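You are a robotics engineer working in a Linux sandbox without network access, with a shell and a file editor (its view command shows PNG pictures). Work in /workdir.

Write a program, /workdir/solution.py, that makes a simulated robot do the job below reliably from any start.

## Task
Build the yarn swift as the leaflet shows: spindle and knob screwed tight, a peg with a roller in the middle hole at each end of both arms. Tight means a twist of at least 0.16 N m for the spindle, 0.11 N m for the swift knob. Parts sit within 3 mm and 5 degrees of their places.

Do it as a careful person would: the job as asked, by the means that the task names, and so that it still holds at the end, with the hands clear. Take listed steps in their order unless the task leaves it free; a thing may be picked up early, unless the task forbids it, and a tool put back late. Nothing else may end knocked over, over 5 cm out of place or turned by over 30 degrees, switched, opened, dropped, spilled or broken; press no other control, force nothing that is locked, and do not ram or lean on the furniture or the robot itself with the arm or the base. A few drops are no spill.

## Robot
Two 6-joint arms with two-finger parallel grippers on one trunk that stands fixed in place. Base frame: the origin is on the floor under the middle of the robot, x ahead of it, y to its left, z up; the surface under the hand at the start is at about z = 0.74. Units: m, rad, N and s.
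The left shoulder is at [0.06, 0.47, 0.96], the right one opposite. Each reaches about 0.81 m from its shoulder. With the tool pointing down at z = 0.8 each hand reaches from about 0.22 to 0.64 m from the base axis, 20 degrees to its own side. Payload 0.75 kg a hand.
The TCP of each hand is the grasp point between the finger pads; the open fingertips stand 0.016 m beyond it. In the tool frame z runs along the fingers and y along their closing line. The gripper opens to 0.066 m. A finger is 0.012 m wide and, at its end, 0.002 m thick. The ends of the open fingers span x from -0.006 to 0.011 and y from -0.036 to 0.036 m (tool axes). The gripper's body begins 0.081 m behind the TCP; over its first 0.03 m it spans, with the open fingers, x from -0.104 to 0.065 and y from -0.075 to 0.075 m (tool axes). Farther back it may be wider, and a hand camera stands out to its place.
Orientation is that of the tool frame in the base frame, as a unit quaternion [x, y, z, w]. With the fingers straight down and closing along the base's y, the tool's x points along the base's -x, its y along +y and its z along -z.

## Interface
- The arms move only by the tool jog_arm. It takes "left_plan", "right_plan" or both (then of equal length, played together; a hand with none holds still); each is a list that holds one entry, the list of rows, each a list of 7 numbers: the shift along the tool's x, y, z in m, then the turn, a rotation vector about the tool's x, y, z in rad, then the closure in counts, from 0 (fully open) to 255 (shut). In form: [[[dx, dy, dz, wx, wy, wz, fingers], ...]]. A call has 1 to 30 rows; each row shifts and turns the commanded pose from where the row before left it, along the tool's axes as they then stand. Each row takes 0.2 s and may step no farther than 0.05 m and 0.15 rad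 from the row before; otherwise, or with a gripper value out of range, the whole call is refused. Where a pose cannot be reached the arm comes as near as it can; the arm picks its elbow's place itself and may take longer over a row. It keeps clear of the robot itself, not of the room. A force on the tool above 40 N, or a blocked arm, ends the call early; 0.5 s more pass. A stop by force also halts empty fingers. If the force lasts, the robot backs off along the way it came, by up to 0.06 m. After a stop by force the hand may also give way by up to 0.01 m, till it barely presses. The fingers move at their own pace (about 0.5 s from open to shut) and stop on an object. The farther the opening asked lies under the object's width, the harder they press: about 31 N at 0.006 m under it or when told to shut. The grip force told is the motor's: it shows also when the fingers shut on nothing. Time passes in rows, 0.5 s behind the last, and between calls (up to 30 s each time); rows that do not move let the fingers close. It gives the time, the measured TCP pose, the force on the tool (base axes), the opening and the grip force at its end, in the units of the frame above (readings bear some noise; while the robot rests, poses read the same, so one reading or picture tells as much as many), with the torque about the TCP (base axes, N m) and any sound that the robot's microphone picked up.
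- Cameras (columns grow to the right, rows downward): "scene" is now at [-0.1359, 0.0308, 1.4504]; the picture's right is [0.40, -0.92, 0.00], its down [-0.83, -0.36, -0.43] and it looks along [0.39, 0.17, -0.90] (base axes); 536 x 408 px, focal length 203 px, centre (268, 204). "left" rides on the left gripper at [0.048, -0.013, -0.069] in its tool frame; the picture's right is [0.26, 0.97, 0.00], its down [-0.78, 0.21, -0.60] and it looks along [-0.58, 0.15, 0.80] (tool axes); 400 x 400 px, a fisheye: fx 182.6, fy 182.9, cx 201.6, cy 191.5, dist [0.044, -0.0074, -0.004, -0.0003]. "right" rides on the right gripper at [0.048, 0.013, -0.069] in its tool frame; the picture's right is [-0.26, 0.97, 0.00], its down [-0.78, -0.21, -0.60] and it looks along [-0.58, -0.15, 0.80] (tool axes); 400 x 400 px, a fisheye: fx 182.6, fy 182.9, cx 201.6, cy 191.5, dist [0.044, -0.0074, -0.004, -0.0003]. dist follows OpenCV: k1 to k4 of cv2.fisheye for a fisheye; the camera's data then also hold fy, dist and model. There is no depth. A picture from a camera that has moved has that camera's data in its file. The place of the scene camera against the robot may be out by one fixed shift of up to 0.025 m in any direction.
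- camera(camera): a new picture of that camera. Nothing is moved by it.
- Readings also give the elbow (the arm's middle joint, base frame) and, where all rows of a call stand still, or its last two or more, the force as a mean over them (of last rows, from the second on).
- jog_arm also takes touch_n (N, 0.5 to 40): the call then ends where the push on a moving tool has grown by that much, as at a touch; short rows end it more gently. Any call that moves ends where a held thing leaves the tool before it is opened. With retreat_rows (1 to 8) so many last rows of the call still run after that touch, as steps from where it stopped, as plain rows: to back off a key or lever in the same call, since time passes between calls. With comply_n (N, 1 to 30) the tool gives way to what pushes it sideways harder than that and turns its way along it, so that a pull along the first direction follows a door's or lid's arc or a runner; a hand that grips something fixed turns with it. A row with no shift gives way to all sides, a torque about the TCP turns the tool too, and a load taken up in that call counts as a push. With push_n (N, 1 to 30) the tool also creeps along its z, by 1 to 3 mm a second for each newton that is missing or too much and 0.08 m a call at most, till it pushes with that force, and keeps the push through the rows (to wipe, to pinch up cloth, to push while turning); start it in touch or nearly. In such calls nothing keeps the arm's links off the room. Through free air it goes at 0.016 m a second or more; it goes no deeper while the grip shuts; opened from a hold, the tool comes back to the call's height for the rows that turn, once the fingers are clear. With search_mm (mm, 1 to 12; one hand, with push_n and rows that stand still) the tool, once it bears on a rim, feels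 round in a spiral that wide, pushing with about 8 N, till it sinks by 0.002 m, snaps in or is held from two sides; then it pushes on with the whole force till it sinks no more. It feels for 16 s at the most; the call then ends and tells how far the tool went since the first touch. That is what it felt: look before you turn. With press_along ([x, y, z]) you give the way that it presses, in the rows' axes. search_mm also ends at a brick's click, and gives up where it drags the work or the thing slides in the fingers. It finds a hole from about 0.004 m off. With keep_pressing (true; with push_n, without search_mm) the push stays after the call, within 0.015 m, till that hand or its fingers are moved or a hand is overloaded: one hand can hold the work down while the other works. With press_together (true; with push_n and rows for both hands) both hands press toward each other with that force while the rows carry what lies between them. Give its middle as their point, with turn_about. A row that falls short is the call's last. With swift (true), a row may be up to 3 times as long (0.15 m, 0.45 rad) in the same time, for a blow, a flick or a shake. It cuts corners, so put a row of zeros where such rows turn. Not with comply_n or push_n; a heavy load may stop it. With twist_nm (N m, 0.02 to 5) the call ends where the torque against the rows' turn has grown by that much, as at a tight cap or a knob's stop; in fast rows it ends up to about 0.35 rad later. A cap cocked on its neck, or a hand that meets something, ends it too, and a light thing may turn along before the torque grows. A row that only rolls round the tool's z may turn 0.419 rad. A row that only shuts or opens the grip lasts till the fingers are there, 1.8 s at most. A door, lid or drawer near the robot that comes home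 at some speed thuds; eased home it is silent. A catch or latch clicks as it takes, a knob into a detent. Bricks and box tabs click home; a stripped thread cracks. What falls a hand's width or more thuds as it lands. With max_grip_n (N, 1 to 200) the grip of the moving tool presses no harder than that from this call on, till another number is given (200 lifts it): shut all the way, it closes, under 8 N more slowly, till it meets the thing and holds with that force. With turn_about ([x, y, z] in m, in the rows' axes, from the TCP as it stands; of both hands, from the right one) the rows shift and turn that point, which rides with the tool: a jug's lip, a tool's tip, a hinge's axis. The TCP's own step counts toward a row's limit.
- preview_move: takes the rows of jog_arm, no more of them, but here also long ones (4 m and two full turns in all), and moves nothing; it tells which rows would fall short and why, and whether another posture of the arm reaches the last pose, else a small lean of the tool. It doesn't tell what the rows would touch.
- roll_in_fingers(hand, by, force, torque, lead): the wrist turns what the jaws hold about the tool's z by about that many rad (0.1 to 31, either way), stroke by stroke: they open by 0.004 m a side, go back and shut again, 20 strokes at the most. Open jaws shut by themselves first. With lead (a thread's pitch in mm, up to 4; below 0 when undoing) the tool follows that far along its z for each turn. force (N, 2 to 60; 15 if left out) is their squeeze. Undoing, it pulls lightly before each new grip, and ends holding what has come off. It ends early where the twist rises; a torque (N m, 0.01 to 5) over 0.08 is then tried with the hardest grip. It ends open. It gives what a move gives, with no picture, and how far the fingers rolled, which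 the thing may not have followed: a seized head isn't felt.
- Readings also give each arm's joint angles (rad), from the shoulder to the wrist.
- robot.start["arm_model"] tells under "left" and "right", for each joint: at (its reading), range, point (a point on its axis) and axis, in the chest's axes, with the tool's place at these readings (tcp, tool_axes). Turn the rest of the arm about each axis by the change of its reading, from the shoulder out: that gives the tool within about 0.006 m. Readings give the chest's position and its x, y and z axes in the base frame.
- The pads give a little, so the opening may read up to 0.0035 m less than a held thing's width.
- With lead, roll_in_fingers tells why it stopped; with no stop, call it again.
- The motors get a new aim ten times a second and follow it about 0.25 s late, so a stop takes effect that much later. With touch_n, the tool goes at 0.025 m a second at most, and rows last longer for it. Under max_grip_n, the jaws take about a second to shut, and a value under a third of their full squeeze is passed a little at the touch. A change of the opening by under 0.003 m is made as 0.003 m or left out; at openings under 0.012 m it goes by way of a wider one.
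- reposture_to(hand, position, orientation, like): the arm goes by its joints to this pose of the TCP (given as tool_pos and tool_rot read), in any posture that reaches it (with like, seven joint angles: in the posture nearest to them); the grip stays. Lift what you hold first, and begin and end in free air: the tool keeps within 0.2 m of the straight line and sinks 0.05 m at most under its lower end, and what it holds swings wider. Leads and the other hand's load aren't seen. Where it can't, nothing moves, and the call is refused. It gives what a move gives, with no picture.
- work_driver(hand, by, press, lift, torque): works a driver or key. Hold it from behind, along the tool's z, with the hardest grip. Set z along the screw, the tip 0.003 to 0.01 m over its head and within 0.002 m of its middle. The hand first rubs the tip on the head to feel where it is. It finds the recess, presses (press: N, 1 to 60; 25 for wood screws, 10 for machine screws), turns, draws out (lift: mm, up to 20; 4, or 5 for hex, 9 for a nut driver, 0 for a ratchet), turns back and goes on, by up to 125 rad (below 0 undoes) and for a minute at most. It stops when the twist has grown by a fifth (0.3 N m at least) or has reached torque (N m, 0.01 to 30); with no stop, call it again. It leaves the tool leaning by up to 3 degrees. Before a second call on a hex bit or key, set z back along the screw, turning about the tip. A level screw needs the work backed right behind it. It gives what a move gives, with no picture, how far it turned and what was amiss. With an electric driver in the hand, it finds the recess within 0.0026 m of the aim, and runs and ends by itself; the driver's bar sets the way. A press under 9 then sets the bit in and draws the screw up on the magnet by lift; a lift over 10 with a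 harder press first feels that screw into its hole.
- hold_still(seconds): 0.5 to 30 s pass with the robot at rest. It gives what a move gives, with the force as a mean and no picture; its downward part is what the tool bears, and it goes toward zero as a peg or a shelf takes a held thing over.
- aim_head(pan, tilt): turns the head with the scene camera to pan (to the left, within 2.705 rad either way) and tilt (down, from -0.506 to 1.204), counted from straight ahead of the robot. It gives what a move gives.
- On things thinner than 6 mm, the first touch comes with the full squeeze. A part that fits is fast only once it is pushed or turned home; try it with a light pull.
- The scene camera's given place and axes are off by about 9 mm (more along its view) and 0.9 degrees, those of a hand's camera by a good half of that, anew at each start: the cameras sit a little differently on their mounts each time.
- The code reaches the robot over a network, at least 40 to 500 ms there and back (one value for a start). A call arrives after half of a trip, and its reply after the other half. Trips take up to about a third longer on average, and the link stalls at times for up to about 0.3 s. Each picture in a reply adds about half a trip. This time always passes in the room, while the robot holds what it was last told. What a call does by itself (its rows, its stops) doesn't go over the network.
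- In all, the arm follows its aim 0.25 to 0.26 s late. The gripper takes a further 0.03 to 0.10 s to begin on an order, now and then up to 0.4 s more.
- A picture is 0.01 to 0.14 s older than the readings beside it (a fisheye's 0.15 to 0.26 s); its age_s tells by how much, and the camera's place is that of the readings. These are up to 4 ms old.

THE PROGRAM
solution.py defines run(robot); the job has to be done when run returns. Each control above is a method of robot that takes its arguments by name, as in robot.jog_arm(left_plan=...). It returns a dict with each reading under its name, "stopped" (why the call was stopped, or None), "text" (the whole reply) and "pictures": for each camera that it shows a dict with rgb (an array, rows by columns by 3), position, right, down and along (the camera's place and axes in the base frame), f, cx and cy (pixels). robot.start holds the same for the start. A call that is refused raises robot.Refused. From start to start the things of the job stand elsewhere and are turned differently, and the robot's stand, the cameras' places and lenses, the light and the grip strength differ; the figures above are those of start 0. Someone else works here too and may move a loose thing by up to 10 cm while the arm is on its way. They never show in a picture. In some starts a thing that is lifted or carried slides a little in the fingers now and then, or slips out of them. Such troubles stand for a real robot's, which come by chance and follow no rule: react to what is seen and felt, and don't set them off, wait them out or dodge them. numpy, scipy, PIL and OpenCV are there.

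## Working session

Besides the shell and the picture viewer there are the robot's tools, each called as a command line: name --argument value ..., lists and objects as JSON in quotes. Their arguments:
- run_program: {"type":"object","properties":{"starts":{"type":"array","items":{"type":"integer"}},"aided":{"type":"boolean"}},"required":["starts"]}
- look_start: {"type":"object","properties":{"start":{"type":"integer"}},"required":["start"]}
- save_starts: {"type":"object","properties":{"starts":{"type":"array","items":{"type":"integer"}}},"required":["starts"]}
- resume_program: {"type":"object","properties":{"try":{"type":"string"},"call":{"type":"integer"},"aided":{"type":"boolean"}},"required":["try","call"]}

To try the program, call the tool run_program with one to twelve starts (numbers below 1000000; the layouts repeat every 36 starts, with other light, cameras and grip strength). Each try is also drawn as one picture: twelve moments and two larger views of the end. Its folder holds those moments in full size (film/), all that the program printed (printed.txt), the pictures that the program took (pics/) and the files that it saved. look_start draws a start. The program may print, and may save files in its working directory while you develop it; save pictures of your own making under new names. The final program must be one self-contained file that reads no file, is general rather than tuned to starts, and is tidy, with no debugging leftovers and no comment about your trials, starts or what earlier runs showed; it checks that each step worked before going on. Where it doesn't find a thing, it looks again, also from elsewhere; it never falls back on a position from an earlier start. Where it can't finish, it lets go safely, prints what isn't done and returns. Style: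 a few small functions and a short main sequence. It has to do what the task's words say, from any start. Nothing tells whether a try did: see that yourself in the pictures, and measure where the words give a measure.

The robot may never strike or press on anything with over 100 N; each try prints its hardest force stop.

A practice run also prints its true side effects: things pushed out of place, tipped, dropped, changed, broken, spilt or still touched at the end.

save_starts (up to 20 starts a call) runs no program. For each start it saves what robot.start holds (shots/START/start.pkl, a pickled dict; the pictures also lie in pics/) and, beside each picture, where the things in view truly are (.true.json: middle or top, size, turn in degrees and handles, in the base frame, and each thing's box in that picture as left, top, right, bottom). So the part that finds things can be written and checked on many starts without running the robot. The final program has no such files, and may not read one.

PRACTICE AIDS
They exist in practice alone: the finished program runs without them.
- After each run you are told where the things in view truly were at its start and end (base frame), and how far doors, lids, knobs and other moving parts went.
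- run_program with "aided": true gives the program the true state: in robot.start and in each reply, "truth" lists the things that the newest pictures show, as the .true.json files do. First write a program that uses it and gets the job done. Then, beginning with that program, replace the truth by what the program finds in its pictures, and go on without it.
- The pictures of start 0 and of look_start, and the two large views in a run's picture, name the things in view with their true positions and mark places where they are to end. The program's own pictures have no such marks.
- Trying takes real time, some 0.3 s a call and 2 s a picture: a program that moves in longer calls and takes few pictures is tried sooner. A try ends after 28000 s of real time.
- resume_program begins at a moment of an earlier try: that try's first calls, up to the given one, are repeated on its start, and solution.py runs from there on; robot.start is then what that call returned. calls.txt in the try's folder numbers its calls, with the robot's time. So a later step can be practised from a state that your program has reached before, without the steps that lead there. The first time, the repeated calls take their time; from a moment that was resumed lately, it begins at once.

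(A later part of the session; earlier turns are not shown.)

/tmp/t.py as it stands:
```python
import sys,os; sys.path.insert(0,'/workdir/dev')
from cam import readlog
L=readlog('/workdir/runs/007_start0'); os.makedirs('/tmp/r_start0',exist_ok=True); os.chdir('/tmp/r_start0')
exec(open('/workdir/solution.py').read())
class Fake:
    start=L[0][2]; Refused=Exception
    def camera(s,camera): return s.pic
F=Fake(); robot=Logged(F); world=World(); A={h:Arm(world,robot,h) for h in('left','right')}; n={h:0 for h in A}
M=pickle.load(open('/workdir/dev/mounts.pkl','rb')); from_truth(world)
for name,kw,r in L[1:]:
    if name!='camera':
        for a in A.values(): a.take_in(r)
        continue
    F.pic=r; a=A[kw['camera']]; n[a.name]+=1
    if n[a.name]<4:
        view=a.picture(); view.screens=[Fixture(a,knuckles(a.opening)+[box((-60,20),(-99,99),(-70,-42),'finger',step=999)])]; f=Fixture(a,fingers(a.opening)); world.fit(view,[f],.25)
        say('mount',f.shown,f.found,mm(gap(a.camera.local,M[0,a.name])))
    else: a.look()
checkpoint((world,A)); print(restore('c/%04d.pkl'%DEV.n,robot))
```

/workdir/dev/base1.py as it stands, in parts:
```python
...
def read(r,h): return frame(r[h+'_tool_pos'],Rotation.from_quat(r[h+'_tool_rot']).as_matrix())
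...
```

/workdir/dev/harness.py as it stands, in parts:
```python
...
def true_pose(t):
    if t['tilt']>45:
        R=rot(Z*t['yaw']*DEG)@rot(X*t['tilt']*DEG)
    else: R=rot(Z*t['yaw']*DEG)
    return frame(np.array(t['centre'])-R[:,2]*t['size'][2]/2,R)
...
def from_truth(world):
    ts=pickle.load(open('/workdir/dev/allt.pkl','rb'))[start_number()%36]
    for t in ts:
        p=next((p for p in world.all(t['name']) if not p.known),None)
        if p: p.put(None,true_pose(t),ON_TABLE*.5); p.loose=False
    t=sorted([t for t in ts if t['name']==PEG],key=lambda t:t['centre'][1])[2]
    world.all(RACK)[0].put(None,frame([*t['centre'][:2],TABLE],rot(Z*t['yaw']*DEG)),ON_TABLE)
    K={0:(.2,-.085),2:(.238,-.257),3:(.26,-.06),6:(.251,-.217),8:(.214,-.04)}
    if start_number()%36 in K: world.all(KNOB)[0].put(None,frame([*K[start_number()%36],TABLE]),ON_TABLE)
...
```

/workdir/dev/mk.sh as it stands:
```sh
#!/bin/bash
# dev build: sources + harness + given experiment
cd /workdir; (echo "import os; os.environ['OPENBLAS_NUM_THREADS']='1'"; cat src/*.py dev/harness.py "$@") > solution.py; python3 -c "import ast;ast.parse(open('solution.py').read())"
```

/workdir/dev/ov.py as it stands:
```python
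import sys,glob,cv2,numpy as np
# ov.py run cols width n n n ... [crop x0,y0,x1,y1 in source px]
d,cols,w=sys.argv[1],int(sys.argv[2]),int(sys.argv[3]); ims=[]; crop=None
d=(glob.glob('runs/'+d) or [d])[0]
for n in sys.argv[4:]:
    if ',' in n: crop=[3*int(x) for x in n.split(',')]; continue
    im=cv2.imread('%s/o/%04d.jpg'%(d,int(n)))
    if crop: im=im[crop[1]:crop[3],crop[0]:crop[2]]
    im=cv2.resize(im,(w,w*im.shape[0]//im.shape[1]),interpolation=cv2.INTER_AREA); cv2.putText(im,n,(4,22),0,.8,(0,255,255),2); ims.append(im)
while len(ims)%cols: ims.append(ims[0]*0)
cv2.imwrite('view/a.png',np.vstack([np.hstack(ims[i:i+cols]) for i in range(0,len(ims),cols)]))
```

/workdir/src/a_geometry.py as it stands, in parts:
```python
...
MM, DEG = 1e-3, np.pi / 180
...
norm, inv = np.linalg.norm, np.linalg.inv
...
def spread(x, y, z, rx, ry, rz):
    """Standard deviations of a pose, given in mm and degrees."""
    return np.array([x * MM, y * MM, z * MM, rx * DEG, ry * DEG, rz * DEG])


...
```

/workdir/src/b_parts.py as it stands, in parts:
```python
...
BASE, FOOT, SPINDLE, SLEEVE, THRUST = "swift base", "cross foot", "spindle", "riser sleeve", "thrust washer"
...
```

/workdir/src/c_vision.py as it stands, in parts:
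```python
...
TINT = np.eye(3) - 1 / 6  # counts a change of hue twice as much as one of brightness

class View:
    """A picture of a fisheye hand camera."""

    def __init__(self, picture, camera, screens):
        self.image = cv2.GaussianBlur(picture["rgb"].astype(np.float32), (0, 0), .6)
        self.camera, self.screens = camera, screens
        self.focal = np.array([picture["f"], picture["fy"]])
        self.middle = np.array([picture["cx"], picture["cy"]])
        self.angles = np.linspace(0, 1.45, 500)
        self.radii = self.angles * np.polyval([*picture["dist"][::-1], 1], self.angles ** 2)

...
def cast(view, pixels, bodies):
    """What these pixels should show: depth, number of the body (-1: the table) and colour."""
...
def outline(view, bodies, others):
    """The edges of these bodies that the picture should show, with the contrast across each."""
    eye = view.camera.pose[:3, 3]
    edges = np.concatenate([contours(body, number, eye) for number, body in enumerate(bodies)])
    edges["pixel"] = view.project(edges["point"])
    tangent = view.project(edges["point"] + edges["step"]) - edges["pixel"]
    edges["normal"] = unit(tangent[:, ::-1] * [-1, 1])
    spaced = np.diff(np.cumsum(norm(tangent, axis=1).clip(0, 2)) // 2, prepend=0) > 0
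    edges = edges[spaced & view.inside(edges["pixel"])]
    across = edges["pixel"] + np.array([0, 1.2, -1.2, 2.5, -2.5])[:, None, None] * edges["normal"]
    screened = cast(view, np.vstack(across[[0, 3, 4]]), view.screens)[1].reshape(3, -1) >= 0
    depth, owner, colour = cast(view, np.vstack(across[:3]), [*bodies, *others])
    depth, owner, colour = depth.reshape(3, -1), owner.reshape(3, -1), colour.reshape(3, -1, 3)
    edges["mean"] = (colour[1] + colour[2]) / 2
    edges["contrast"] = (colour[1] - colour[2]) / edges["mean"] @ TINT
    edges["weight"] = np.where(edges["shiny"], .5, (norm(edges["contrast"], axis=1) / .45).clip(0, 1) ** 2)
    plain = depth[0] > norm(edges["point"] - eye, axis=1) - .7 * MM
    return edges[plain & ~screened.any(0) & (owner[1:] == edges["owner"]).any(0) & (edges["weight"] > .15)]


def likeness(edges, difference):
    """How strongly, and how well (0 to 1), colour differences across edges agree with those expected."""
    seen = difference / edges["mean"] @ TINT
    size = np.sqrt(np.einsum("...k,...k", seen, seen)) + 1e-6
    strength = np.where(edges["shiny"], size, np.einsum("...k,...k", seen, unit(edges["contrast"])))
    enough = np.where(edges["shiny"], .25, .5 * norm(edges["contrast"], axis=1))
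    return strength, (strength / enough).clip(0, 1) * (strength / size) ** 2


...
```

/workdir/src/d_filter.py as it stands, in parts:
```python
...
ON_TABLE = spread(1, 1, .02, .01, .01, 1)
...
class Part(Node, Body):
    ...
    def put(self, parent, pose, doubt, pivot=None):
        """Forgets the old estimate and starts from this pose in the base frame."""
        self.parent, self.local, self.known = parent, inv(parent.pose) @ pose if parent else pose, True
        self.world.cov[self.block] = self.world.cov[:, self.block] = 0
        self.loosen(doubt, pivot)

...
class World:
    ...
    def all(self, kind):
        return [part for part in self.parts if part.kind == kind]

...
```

View /workdir/view/a.png

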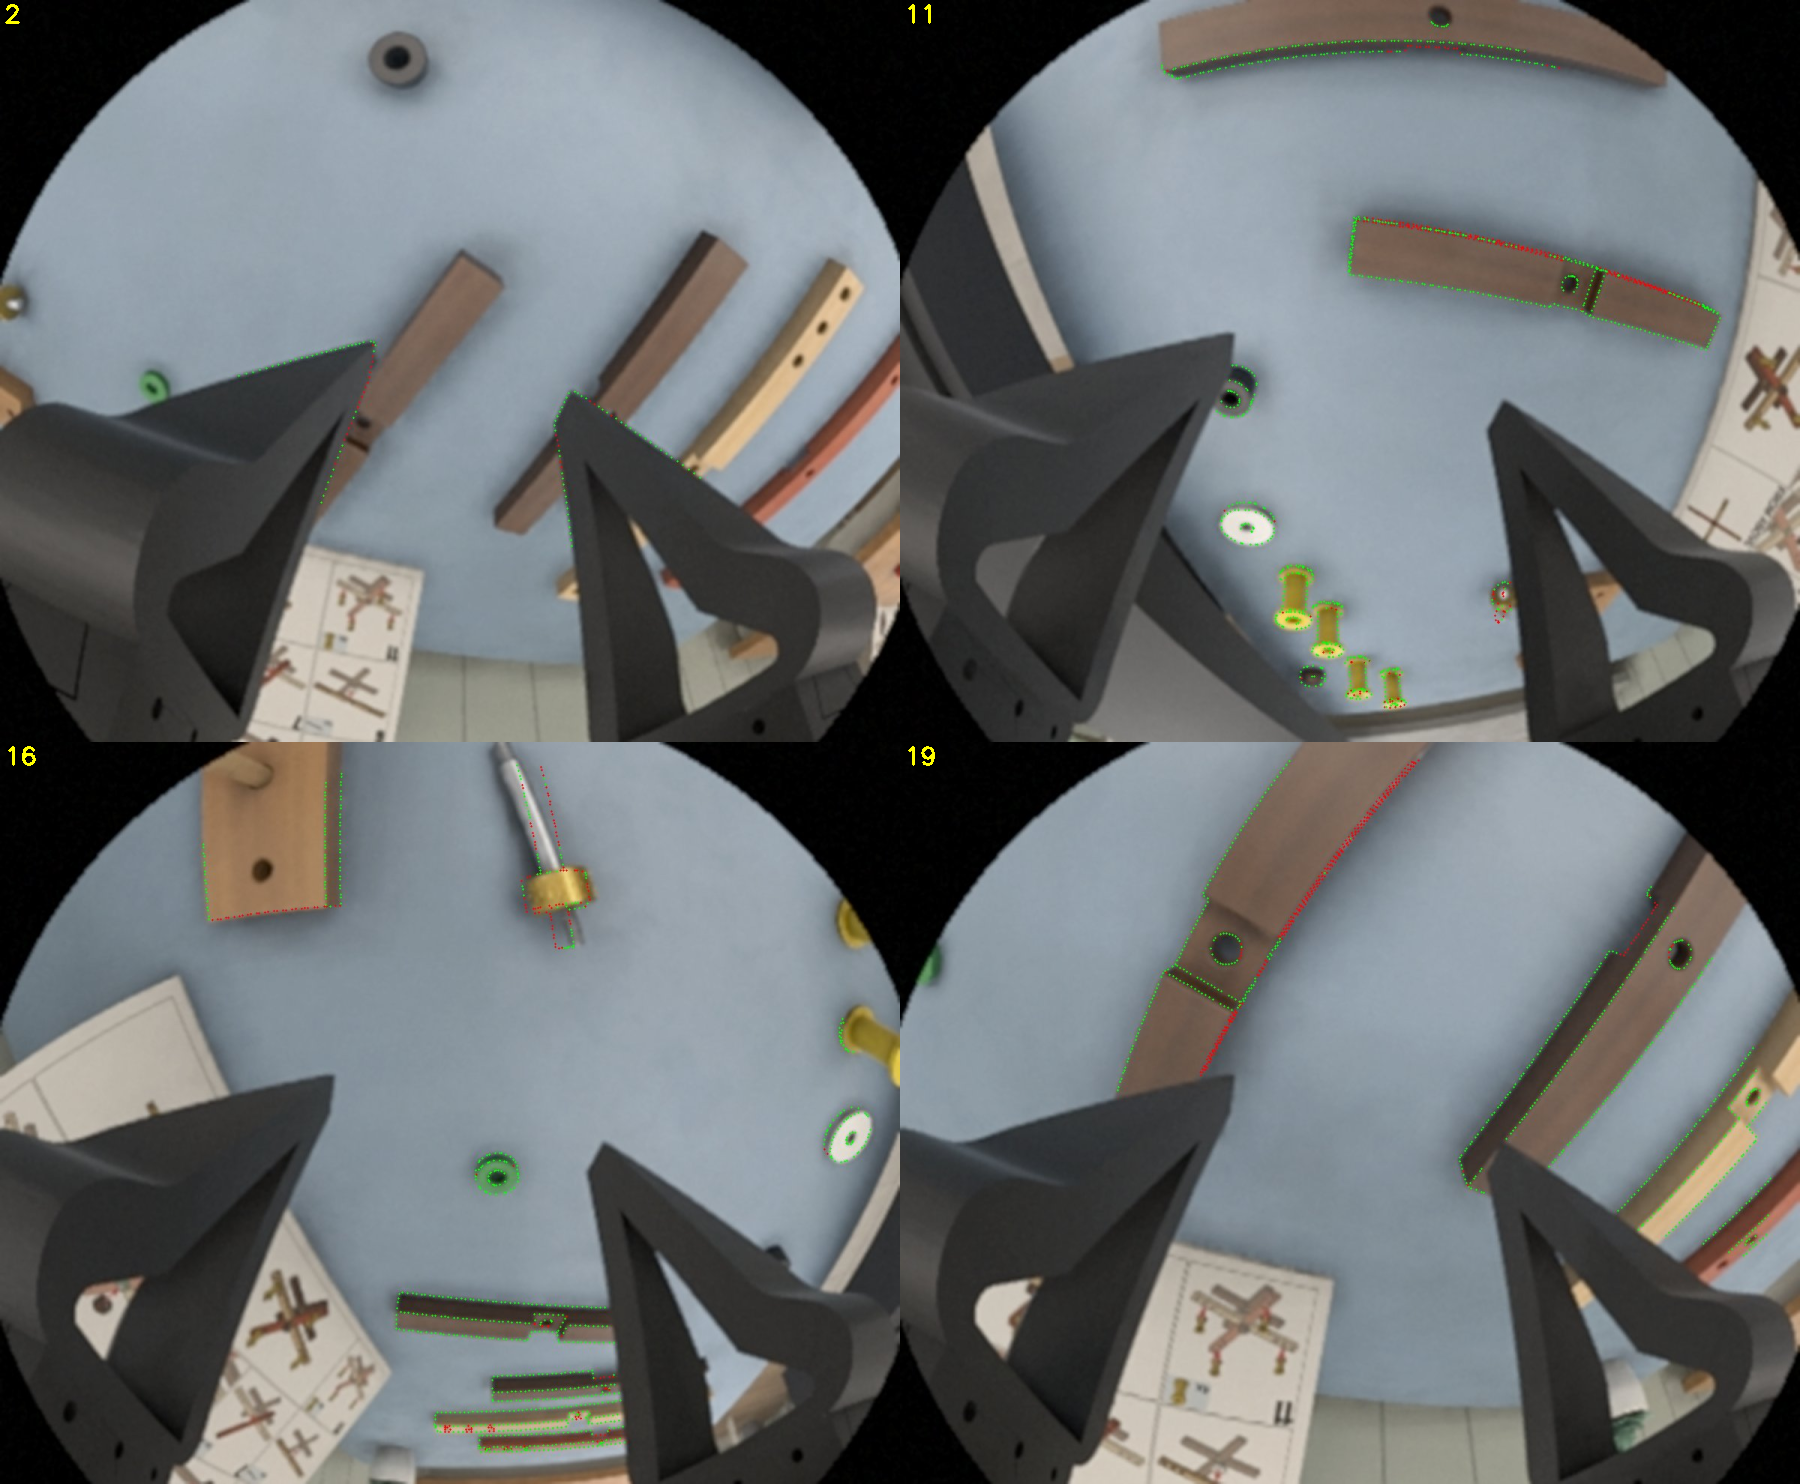

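```bash
cd /workdir; python3 - <<'E'
import re
s=open('src/c_vision.py').read()
a=s.index('    across = edges["pixel"]'); b=s.index('def likeness')
s=s[:a]+'''    across = edges["pixel"] + np.array([0, .9, -.9, 2.3, -2.3])[:, None, None] * edges["normal"]
    free = (cast(view, np.vstack(across[[0, 3, 4]]), view.screens)[1].reshape(3, -1) < 0).all(0)
    edges, across = edges[free], across[:, free]
    depth, owner, colour = cast(view, np.vstack(across), [*bodies, *others])
    colour[owner < 0] = SHADOW
    depth, owner, colour = depth.reshape(5, -1), owner.reshape(5, -1), colour.reshape(5, -1, 3)
    edges["mean"] = colour[1:].mean(0)
    edges["contrast"] = (colour[1::2] - colour[2::2]).mean(0) / edges["mean"] @ TINT
    size = norm(edges["contrast"], axis=1)
    clutter = norm((colour[1:3] - colour[3:]) / edges["mean"] @ TINT, axis=2).sum(0)
    edges["weight"] = np.where(edges["shiny"], .5, (size / .4).clip(0, 1) ** 2 * size / (size + 1.5 * clutter + 1e-6))
    plain = depth[0] > norm(edges["point"] - eye, axis=1) - .7 * MM
    return edges[plain & (owner[1:3] == edges["owner"]).any(0) & (edges["weight"] > .15)]


'''+s[b:]
s=s.replace('''

class View:''','''SHADOW = .82  # the table's brightness right beside a thing


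class View:''')
open('src/c_vision.py','w').write(s)
s=open('dev/harness.py').read()
s=s.replace("p.put(None,true_pose(t),ON_TABLE*.5); p.loose=False","p.put(None,true_pose(t),spread(2,2,.5,.5,.5,5) if p.kind==SPINDLE else ON_TABLE*.5); p.loose=p.kind==SPINDLE")
open('dev/harness.py','w').write(s)
E
dev/mk.sh dev/x0.py /tmp/x.py; python3 /tmp/t.py; grep SEEN /tmp/r_start0/log.txt | cut -c1-220 | sed -n '6,18p;26,34p'
```

```text
(<__main__.World object at 0x7fa90080bd90>, {'left': <__main__.Arm object at 0x7fa90080bed0>, 'right': <__main__.Arm object at 0x7fa9008bb490>})
[9 0] SEEN base:240/0.89 foot:248/0.98 pale:256/0.96 red:99/0.93 sleeve:76/0.98
[10 0] SEEN base:208/0.90 foot:284/0.95 pale:128/1.00 spindle:19/0.83 sleeve:71/1.00 thrust:51/0.98 washer:32/0.92 peg:22/1.00 block:85/0.99 peg:21/0.89 peg:19/0.57 peg:19/0.42
[11 0] SEEN base:386/0.83 foot:206/0.76 spindle:15/0.91 sleeve:45/0.98 thrust:45/1.00 knob:21/0.90 roller:82/0.89 roller:60/0.93 roller:39/0.89 roller:39/0.84
[12 0] SEEN base:299/0.79 foot:214/0.92 spindle:25/0.93 sleeve:60/0.91 thrust:46/1.00 washer:47/1.00 roller:36/0.83 block:27/1.00
[13 0] SEEN base:197/0.89 foot:284/0.96 pale:94/0.96 spindle:23/0.91 sleeve:73/0.99 thrust:45/1.00 washer:34/0.99 peg:20/0.97 block:93/0.99 peg:21/0.87 peg:18/0.55 peg:19/0.45
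[14 0] SEEN base:212/0.86 foot:73/1.00 pale:67/0.98 red:14/0.84 spindle:27/0.78 sleeve:73/0.92 thrust:112/1.00 roller:135/0.88
[15 0] SEEN base:203/0.99 foot:92/0.98 pale:125/0.81 red:58/0.89 spindle:25/0.72 sleeve:53/0.96 thrust:18/0.89 washer:65/1.00
[16 0] SEEN base:172/0.80 foot:90/0.94 pale:128/0.75 red:65/0.91 spindle:38/0.64 thrust:47/0.99 washer:58/1.00 roller:16/0.98 block:107/0.60
[17 0] SEEN base:158/0.95 foot:87/0.90 pale:140/0.75 red:54/0.96 spindle:46/0.63 washer:58/1.00 peg:29/1.00 block:180/0.63
[18 0] SEEN spindle:44/0.69 peg:18/1.00 block:227/0.89 peg:30/1.00 peg:32/0.90 peg:34/0.64
[19 0] SEEN base:280/0.56 foot:249/0.76 pale:154/1.00 red:41/1.00
[20 0] SEEN foot:177/0.57 pale:380/0.85 red:262/1.00
[21 0] SEEN foot:166/0.55 pale:419/0.98 red:441/0.97
[32 0] SEEN base:58/0.88 foot:18/1.00 pale:29/0.84 red:39/0.89 spindle:21/0.97 washer:10/0.91 peg:18/0.63 block:120/0.99 peg:20/0.80 peg:20/0.92 peg:22/1.00 roller:38/0.90
[33 0] SEEN spindle:30/0.77 knob:54/0.63 peg:25/1.00 roller:106/0.95 block:178/1.00 peg:26/0.98 roller:155/0.93 peg:25/1.00 roller:151/0.89 peg:25/1.00 roller:129/0.89
[34 0] SEEN spindle:40/0.80 block:150/0.97 peg:31/1.00 peg:28/1.00 peg:29/0.99 roller:11/1.00
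[35 0] SEEN spindle:37/0.85 peg:28/0.95 block:229/0.88 peg:30/1.00 peg:33/0.95 peg:33/1.00
[36 0] SEEN base:78/0.99 pale:13/0.94 spindle:49/0.54 sleeve:39/0.95 washer:46/0.93 peg:41/1.00 block:97/1.00
[37 0] SEEN base:182/0.91 foot:75/0.74 pale:57/0.63 red:50/0.62 spindle:50/0.60 sleeve:27/0.84 thrust:42/0.94 washer:52/0.99
```

run_program --starts '[0]' --aided true

```text
start 0: the program ran to its end; ended at 74 s after 79 calls; force stops 0; side effects: none; picture: runs/009_start0/film.png
truly, at the start (base frame, m): swift base middle [0.488, 0.389, 0.75], turned 161.0 degrees; cross foot middle [0.429, 0.539, 0.75], turned -8.0 degrees; riser sleeve middle [0.276, 0.362, 0.75], turned -16.0 degrees; thrust washer middle [0.237, 0.238, 0.744], turned -136.0 degrees; pale arm middle [0.458, 0.647, 0.75], turned -5.0 degrees; red arm middle [0.42, 0.776, 0.75], turned 171.0 degrees; top washer middle [0.506, 0.222, 0.744], turned 160.0 degrees; wooden peg middle [0.562, -0.017, 0.786], turned -105.0 degrees; yarn roller middle [0.253, 0.155, 0.765], turned -132.0 degrees; wooden peg middle [0.55, -0.06, 0.786], turned -105.0 degrees; yarn roller middle [0.266, 0.085, 0.765], turned -78.0 degrees; wooden peg middle [0.538, -0.103, 0.786], turned -105.0 degrees; yarn roller middle [0.268, -0.064, 0.765], turned -75.0 degrees; wooden peg middle [0.526, -0.147, 0.786], turned -105.0 degrees; yarn roller middle [0.306, -0.125, 0.765], turned 14.0 degrees; spindle middle [0.455, 0.045, 0.751], turned -1.0 degrees
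truly, at the end (base frame, m): swift base middle [0.391, 0.239, 0.75], turned 135.0 degrees; cross foot middle [0.392, 0.237, 0.755], turned 45.0 degrees; riser sleeve middle [0.276, 0.362, 0.75], turned -16.0 degrees; thrust washer middle [0.237, 0.238, 0.744], turned -136.0 degrees; pale arm middle [0.458, 0.647, 0.75], turned -5.0 degrees; red arm middle [0.42, 0.776, 0.75], turned 171.0 degrees; top washer middle [0.506, 0.222, 0.744], turned 160.0 degrees; wooden peg middle [0.562, -0.017, 0.786], turned -105.0 degrees; yarn roller middle [0.253, 0.155, 0.765], turned -132.0 degrees; wooden peg middle [0.55, -0.06, 0.786], turned -105.0 degrees; yarn roller middle [0.266, 0.085, 0.765], turned -78.0 degrees; wooden peg middle [0.538, -0.103, 0.786], turned -105.0 degrees; yarn roller middle [0.268, -0.064, 0.765], turned -75.0 degrees; wooden peg middle [0.526, -0.147, 0.786], turned -105.0 degrees; yarn roller middle [0.306, -0.125, 0.765], turned 14.0 degrees; spindle middle [0.455, 0.045, 0.751], turned -1.0 degrees
```

```bash
cd /workdir; grep -v wobble runs/009*/log.txt | cut -c1-260
```

```text
[1 3] CALL jog_arm {} None right joints allow a turn about the tool's z of: [2.443, -3.491]
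[2 5] CALL jog_arm {} None left joints allow a turn about the tool's z of: [3.491, -2.443]
[3 5] CALL jog_arm {} None left joints allow a turn about the tool's z of: [3.491, -2.443]
[5 7] CALL jog_arm {} None left joints allow a turn about the tool's z of: [3.491, -2.443]
[7 8] CALL jog_arm {} None left joints allow a turn about the tool's z of: [3.491, -2.443]
[9 9] CALL jog_arm {} None left joints allow a turn about the tool's z of: [3.491, -2.443]
[10 10] CALL jog_arm {} None right joints allow a turn about the tool's z of: [2.443, -3.491]
[12 11] CALL jog_arm {} None right joints allow a turn about the tool's z of: [2.443, -3.491]
[14 12] CALL jog_arm {} None right joints allow a turn about the tool's z of: [2.443, -3.491]
[16 14] CALL jog_arm {} None right joints allow a turn about the tool's z of: [2.443, -3.491]
[16 14] mount [-0.2 -0.1 -0.2 -0.1  0.2  0. ]
[17 14] SEEN base:274/0.98 foot:153/0.96 pale:142/0.94 red:67/0.91 spindle:29/0.91 sleeve:67/0.99 thrust:26/1.00 washer:9/0.98
[17 14] mount [-0.3  0.2 -0.2  0.1  0.3  0.1]
[18 14] SEEN roller:122/0.91
[19 16] CALL jog_arm {} None left joints allow a turn about the tool's z of: [2.793, -3.142]
[20 17] CALL jog_arm {} None left joints allow a turn about the tool's z of: [2.793, -3.142]
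[21 18] CALL jog_arm {} None left joints allow a turn about the tool's z of: [2.793, -3.142]
[22 18] SEEN base:619/0.82 foot:129/1.00 pale:35/1.00 washer:23/1.00
[22 18] settle [  2.1  -0.1 -16.1] [ -1.8  35.4  -2.3   3.2 -34.7  -4.2] [0. 0. 0. 0. 0. 0.]
[23 19] CALL jog_arm {} None left joints allow a turn about the tool's z of: [2.793, -3.142]
[23 19] settle [0.4 1.  0.1] [-2.4 -1.6  2.5  0.5 -4.6 -2.9] [-1.  -0.6  1.   0.2 -1.8 -1.1]
[24 19] SEEN base:525/0.80 foot:111/1.00 pale:12/1.00
[24 19] settle [  1.7   0.6 -31.2] [ -2.9  64.4   3.4   2.7 -74.8  -3.1] [-1.  -0.6  1.   0.2 -1.8 -1.1]
[25 21] CALL jog_arm {} None left joints allow a turn about the tool's z of: [2.793, -3.142]
[25 21] settle [ 0.6 -1.2  0.9] [ 2.4 -3.3  3.1 -0.4 -6.7  0.8] [ 0.  -2.   2.3  0.  -4.5 -0.8]
[26 21] CALL jog_arm {} None left joints allow a turn about the tool's z of: [2.793, -3.142]
[26 21] settle [ 0.  -0.8  3.1] [ 2.6 -5.7 -1.8 -3.   8.4  4.9] [ 1.1 -4.2  1.5 -1.2 -1.2  1.1]
[27 22] CALL jog_arm {} None left joints allow a turn about the tool's z of: [2.793, -3.142]
[27 22] settle [ 1.5 -1.5  2.3] [ 1.8 -4.1 -1.8  2.  -1.1  1.2] [ 1.8 -5.9  0.8 -0.4 -1.6  1.6]
[28 23] CALL jog_arm {} None left joints allow a turn about the tool's z of: [2.793, -3.142]
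[28 23] settle [1.5 0.4 1.7] [-1.3 -2.7 -2.1 -0.6 -0.2 -0.7] [ 1.3 -7.   0.  -0.6 -1.7  1.3]
[29 24] CALL jog_arm {} None left joints allow a turn about the tool's z of: [2.793, -3.142]
[29 24] settle [0.3 0.8 1. ] [-1.7 -2.3  0.3 -0.6  1.  -1. ] [ 0.6 -7.9  0.1 -0.9 -1.3  0.9]
[30 25] CALL jog_arm {} None left joints allow a turn about the tool's z of: [2.793, -3.142]
[30 25] GRIP swift base 27.1 31.0 [-0.9 -0.3 -1. ]
[31 25] SEEN base:456/0.60 foot:56/1.00
[31 25] closed [ 1.9  0.1 -0.8 -0.8  0.4  0.1] pose [-1.3 -0.1  0.3  0.7  0.1 -0.5]
[32 27] CALL jog_arm {} None left joints allow a turn about the tool's z of: [2.793, -3.142]
[33 27] SEEN base:488/0.57 foot:113/1.00 pale:17/1.00 washer:16/0.63
[33 27] lifted [ 1.9  0.1 -1.  -1.6  0.5  0.1] in hand [29.5  0.7 20.6] 27.1
[34 28] CALL jog_arm {} None left joints allow a turn about the tool's z of: [2.793, -3.142]
[35 30] CALL jog_arm {} None left joints allow a turn about the tool's z of: [2.793, -3.316]
[36 31] CALL jog_arm {} None left joints allow a turn about the tool's z of: [2.793, -3.316]
[37 31] SEEN base:485/0.64 block:40/0.99
[37 31] settle [ -2.2   1.5 -16.8] [ -5.2  36.7   4.6  15.2 -30.8 -20.8] [ 0.6 -7.9  0.1 -0.9 -1.3  0.9]
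[38 32] CALL jog_arm {} None left joints allow a turn about the tool's z of: [2.793, -3.316]
[38 32] settle [-0.8  1.2 -1.5] [ -3.6   1.8   3.6   7.2  -2.2 -12.8] [-0.8 -7.1  1.6  2.  -2.1 -4.2]
[39 32] SEEN base:488/0.69 block:45/0.96
[39 32] ALIGN [-1.   1.1 -1.8 -0.   0.5 -0.2]
[40 34] CALL jog_arm {'touch_n': 4} stopped in row 4 (left hand): the force on the tool changed by as much as was asked; the commanded pose now lies on the row's line, as far along as the tool got left joints allow a turn about the tool's z of: [2.793, -3.316]
[40 34] touch [ 0.2  1.2  1.2  0.3 -0.1 -0. ] F [-0.3  0.   2. ] w 27.1
[41 34] SEEN base:490/0.60 block:44/1.00
[41 34] seen [-0.1  1.3  0.8  0.5  0.1  0.2] F [-0.3  0.   2. ] w 27.1
[42 36] CALL jog_arm {} None left joints allow a turn about the tool's z of: [2.793, -3.316]
[43 37] CALL jog_arm {} None left joints allow a turn about the tool's z of: [2.793, -3.316]
[44 37] SEEN base:313/0.66 washer:27/0.96 peg:22/0.98 block:72/1.00
[44 37] left [-0.  -0.3  0.   0.   0.   0.2] F [-1.4  0.1 -1.8] w 44.2
[45 38] CALL jog_arm {} None left joints allow a turn about the tool's z of: [2.793, -3.316]
[46 41] CALL jog_arm {} None left joints allow a turn about the tool's z of: [2.618, -3.316]
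[47 42] CALL jog_arm {} None left joints allow a turn about the tool's z of: [2.618, -3.316]
[48 43] CALL jog_arm {} None left joints allow a turn about the tool's z of: [2.618, -3.316]
[49 43] SEEN foot:572/0.80 pale:290/0.94 red:62/1.00
[49 43] settle [ -1.5   0.1 -19.2] [  9.8  41.3   9.9 -29.1 -45.7  25.7] [-0.8 -7.1  1.6  2.  -2.1 -4.2]
[50 44] CALL jog_arm {} None left joints allow a turn about the tool's z of: [2.618, -3.316]
[50 44] settle [-1.9 -0.1  2.2] [  8.3  -7.1   3.1 -25.6   8.7  21.8] [  2.5 -10.    2.8  -8.2   1.4   4.5]
[51 44] CALL jog_arm {} None left joints allow a turn about the tool's z of: [2.618, -3.316]
[51 44] settle [1.8 1.1 1.7] [  1.6  -2.4  -3.5 -10.3  -0.4  14.6] [  3.1 -10.9   1.4 -12.4   1.2  10.4]
[52 45] CALL jog_arm {} None left joints allow a turn about the tool's z of: [2.618, -3.316]
[52 45] settle [-1.1  0.9 -1.5] [ 0.2  5.4 -3.4 -7.9  6.8  1.5] [  3.2  -8.8   0.1 -15.5   3.9  11. ]
[53 45] SEEN foot:517/0.78 pale:268/0.86 red:32/1.00
[53 45] settle [ -0.4   0.8 -31.5] [  2.   75.5   2.5 -11.6 -73.5   4.1] [  3.2  -8.8   0.1 -15.5   3.9  11. ]
[54 46] CALL jog_arm {} None left joints allow a turn about the tool's z of: [2.618, -3.316]
[54 46] settle [-0.1  2.1 -1.1] [-2.   3.6 -2.1 -9.5 -0.3  2.1] [  2.4  -7.3  -0.8 -19.3   3.8  11.8]
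[55 47] CALL jog_arm {} None left joints allow a turn about the tool's z of: [2.618, -3.316]
[55 47] settle [0.4 1.8 0.4] [-2.5 -0.4 -1.  -5.2 -0.7  2.4] [  1.4  -7.5  -1.2 -21.4   3.5  12.7]
[56 48] CALL jog_arm {} None left joints allow a turn about the tool's z of: [2.618, -3.316]
[56 48] settle [-0.4 -1.2  0.4] [ 4.4 -2.3  2.9 -5.7 -0.9  3.7] [  3.2  -8.4  -0.  -23.7   3.1  14.2]
[57 49] CALL jog_arm {} None left joints allow a turn about the tool's z of: [2.618, -3.316]
[57 49] settle [-0.   0.8  0.4] [-2.4 -2.   2.3  1.1 -3.3 -0.2] [  2.2  -9.2   0.9 -23.3   1.8  14.2]
[58 50] CALL jog_arm {} None left joints allow a turn about the tool's z of: [2.618, -3.316]
[58 50] GRIP cross foot 27.1 30.5 [ 4.4  0.  -0.5]
[59 50] SEEN foot:286/0.65 pale:163/0.89
[59 50] closed [ 0.8  0.3  1.3 -0.8 -0.8  0.6] pose [-0.1 -0.1 -1.1  0.8 -1.  -0.5]
[60 52] CALL jog_arm {} None left joints allow a turn about the tool's z of: [2.618, -3.316]
[61 52] SEEN foot:444/0.57 pale:239/0.91 red:50/1.00
[61 52] lifted [ 1.6 -0.1 -0.1 -1.9 -0.1  0.2] in hand [30.2  0.7 22.1] 27.1
[62 53] CALL jog_arm {} None left joints allow a turn about the tool's z of: [2.618, -3.316]
[63 56] CALL jog_arm {} None left joints allow a turn about the tool's z of: [4.189, -1.745]
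[64 58] CALL jog_arm {} None left joints allow a turn about the tool's z of: [4.189, -1.745]
[65 58] SEEN base:589/0.93 foot:401/0.63 pale:74/0.72 red:20/0.74 sleeve:63/0.91 washer:62/0.97
[65 58] settle [ -3.5  -3.7 -23.6] [  1.7  56.5   5.6  27.7 -54.7 -12.1] [  2.2  -9.2   0.9 -23.3   1.8  14.2]
[66 59] CALL jog_arm {} None left joints allow a turn about the tool's z of: [4.189, -1.745]
[66 59] settle [-3.8 -3.  -4.9] [  1.7  11.7   3.2  25.1  -8.8 -14.4] [  2.9  -4.5   2.2 -13.2  -1.7   8.4]
[67 59] CALL jog_arm {} None left joints allow a turn about the tool's z of: [4.189, -1.745]
[67 59] settle [-3.9 -3.1 -3.5] [ 5.3  8.5  1.8 15.2 -2.1  0.8] [ 5.  -1.1  2.9 -7.1 -2.5  8.7]
[68 60] CALL jog_arm {} None left joints allow a turn about the tool's z of: [4.189, -1.745]
[68 60] settle [-3.3 -2.7 -2.7] [ 4.7  6.9  1.  13.  -1.  -1.8] [ 6.9  1.6  3.3 -1.9 -3.   8. ]
[69 61] CALL jog_arm {} None left joints allow a turn about the tool's z of: [4.189, -1.745]
[69 61] settle [-1.1 -1.1 -0.8] [ 4.5  1.8  0.1 -2.3 -1.2 -2.5] [ 8.7  2.3  3.3 -2.8 -3.4  7. ]
[70 62] CALL jog_arm {} None left joints allow a turn about the tool's z of: [4.189, -1.745]
[70 62] settle [-0.7 -0.7 -0.6] [ 3.2  1.7 -0.6 -2.3 -0.3 -1.2] [10.   3.   3.1 -3.8 -3.6  6.5]
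[71 62] CALL jog_arm {} None left joints allow a turn about the tool's z of: [4.189, -1.745]
[71 62] settle [-0.2  0.  -0.5] [-3.7  2.  -0.4 10.2  1.3 -1.9] [ 8.5  3.8  2.9  0.3 -3.   5.7]
[72 62] SEEN base:479/0.20 foot:396/0.11 pale:50/0.66 red:17/0.80
[72 62] ALIGN [-0.1  0.4 -0.1  0.1  0.2  0.5]
[72 62] CHECKPOINT foot aligned
[73 64] CALL jog_arm {'touch_n': 4} stopped in row 2 (left hand): the force on the tool changed by as much as was asked; the commanded pose now lies on the row's line, as far along as the tool got left joints allow a turn about the tool's z of: [4.189, -1.745]
[73 64] touch [ 0.2 -0.2 14.9 -0.1 -0.2 -0.6] F [1.  0.9 3.1] w 27.1
[74 64] SEEN base:536/0.87 foot:359/0.68 pale:51/0.90 red:14/0.43 sleeve:12/0.87
[74 64] seen [ 4.2  2.2 12.8 -4.2  5.4 -1. ] F [1.  0.9 3.1] w 27.1
[75 71] CALL jog_arm {'push_n': 10, 'search_mm': 4} stopped in row 3 (left hand): it sank and bears again, or is held from two sides; the commanded pose is now the measured one left joints allow a turn about the tool's z of: [4.189, -1.745] | the left tool wen
[75 71] searched [ 5.5 -0.5  7.6 -5.   5.5 -0.9] F [-1.  1.  5.] w 27.1
[76 71] SEEN base:276/0.58 foot:186/0.71 pale:51/0.76 red:17/0.84
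[76 71] seen [ 1.3 -0.2  7.  -2.4  3.2 -0.3] F [-1.  1.  5.] w 27.1
[77 73] CALL jog_arm {} None left joints allow a turn about the tool's z of: [4.189, -1.745]
[78 74] CALL jog_arm {} None left joints allow a turn about the tool's z of: [4.189, -1.745]
[79 74] SEEN base:378/0.70 foot:390/0.10 pale:98/0.96 red:36/0.94 sleeve:74/1.00 washer:54/1.00
[79 74] left [ 1.  -0.7  7.  -2.5  3.2 -0. ] F [-0.6  0.7 -2. ] w 44.2
[79 74] CHECKPOINT foot done
```

```bash
cd /workdir; python3 dev/ov.py '009*' 3 640 80,0,400,260 33 65 72 74 76 79; grep -A1 '^\[7[24] ' runs/009*/log.txt | grep wobble; grep search_mm runs/009*/log.txt
```

```text
[72 62]   wobble [-0.2 -0.1  0.9 -0.2  0.2  0.1] cpu 0.146
[74 64]   wobble [ 0.4  0.6 -2.6  0.1 -0.1  0.4] cpu 0.194
[75 71] CALL jog_arm {'push_n': 10, 'search_mm': 4} stopped in row 3 (left hand): it sank and bears again, or is held from two sides; the commanded pose is now the measured one left joints allow a turn about the tool's z of: [4.189, -1.745] | the left tool went since the first touch: [0.0013, -0.0024, -0.0052] | stopped in row 3 (left hand): it sank and bears again, or is held from two sides; the commanded pose is now the measured one
```

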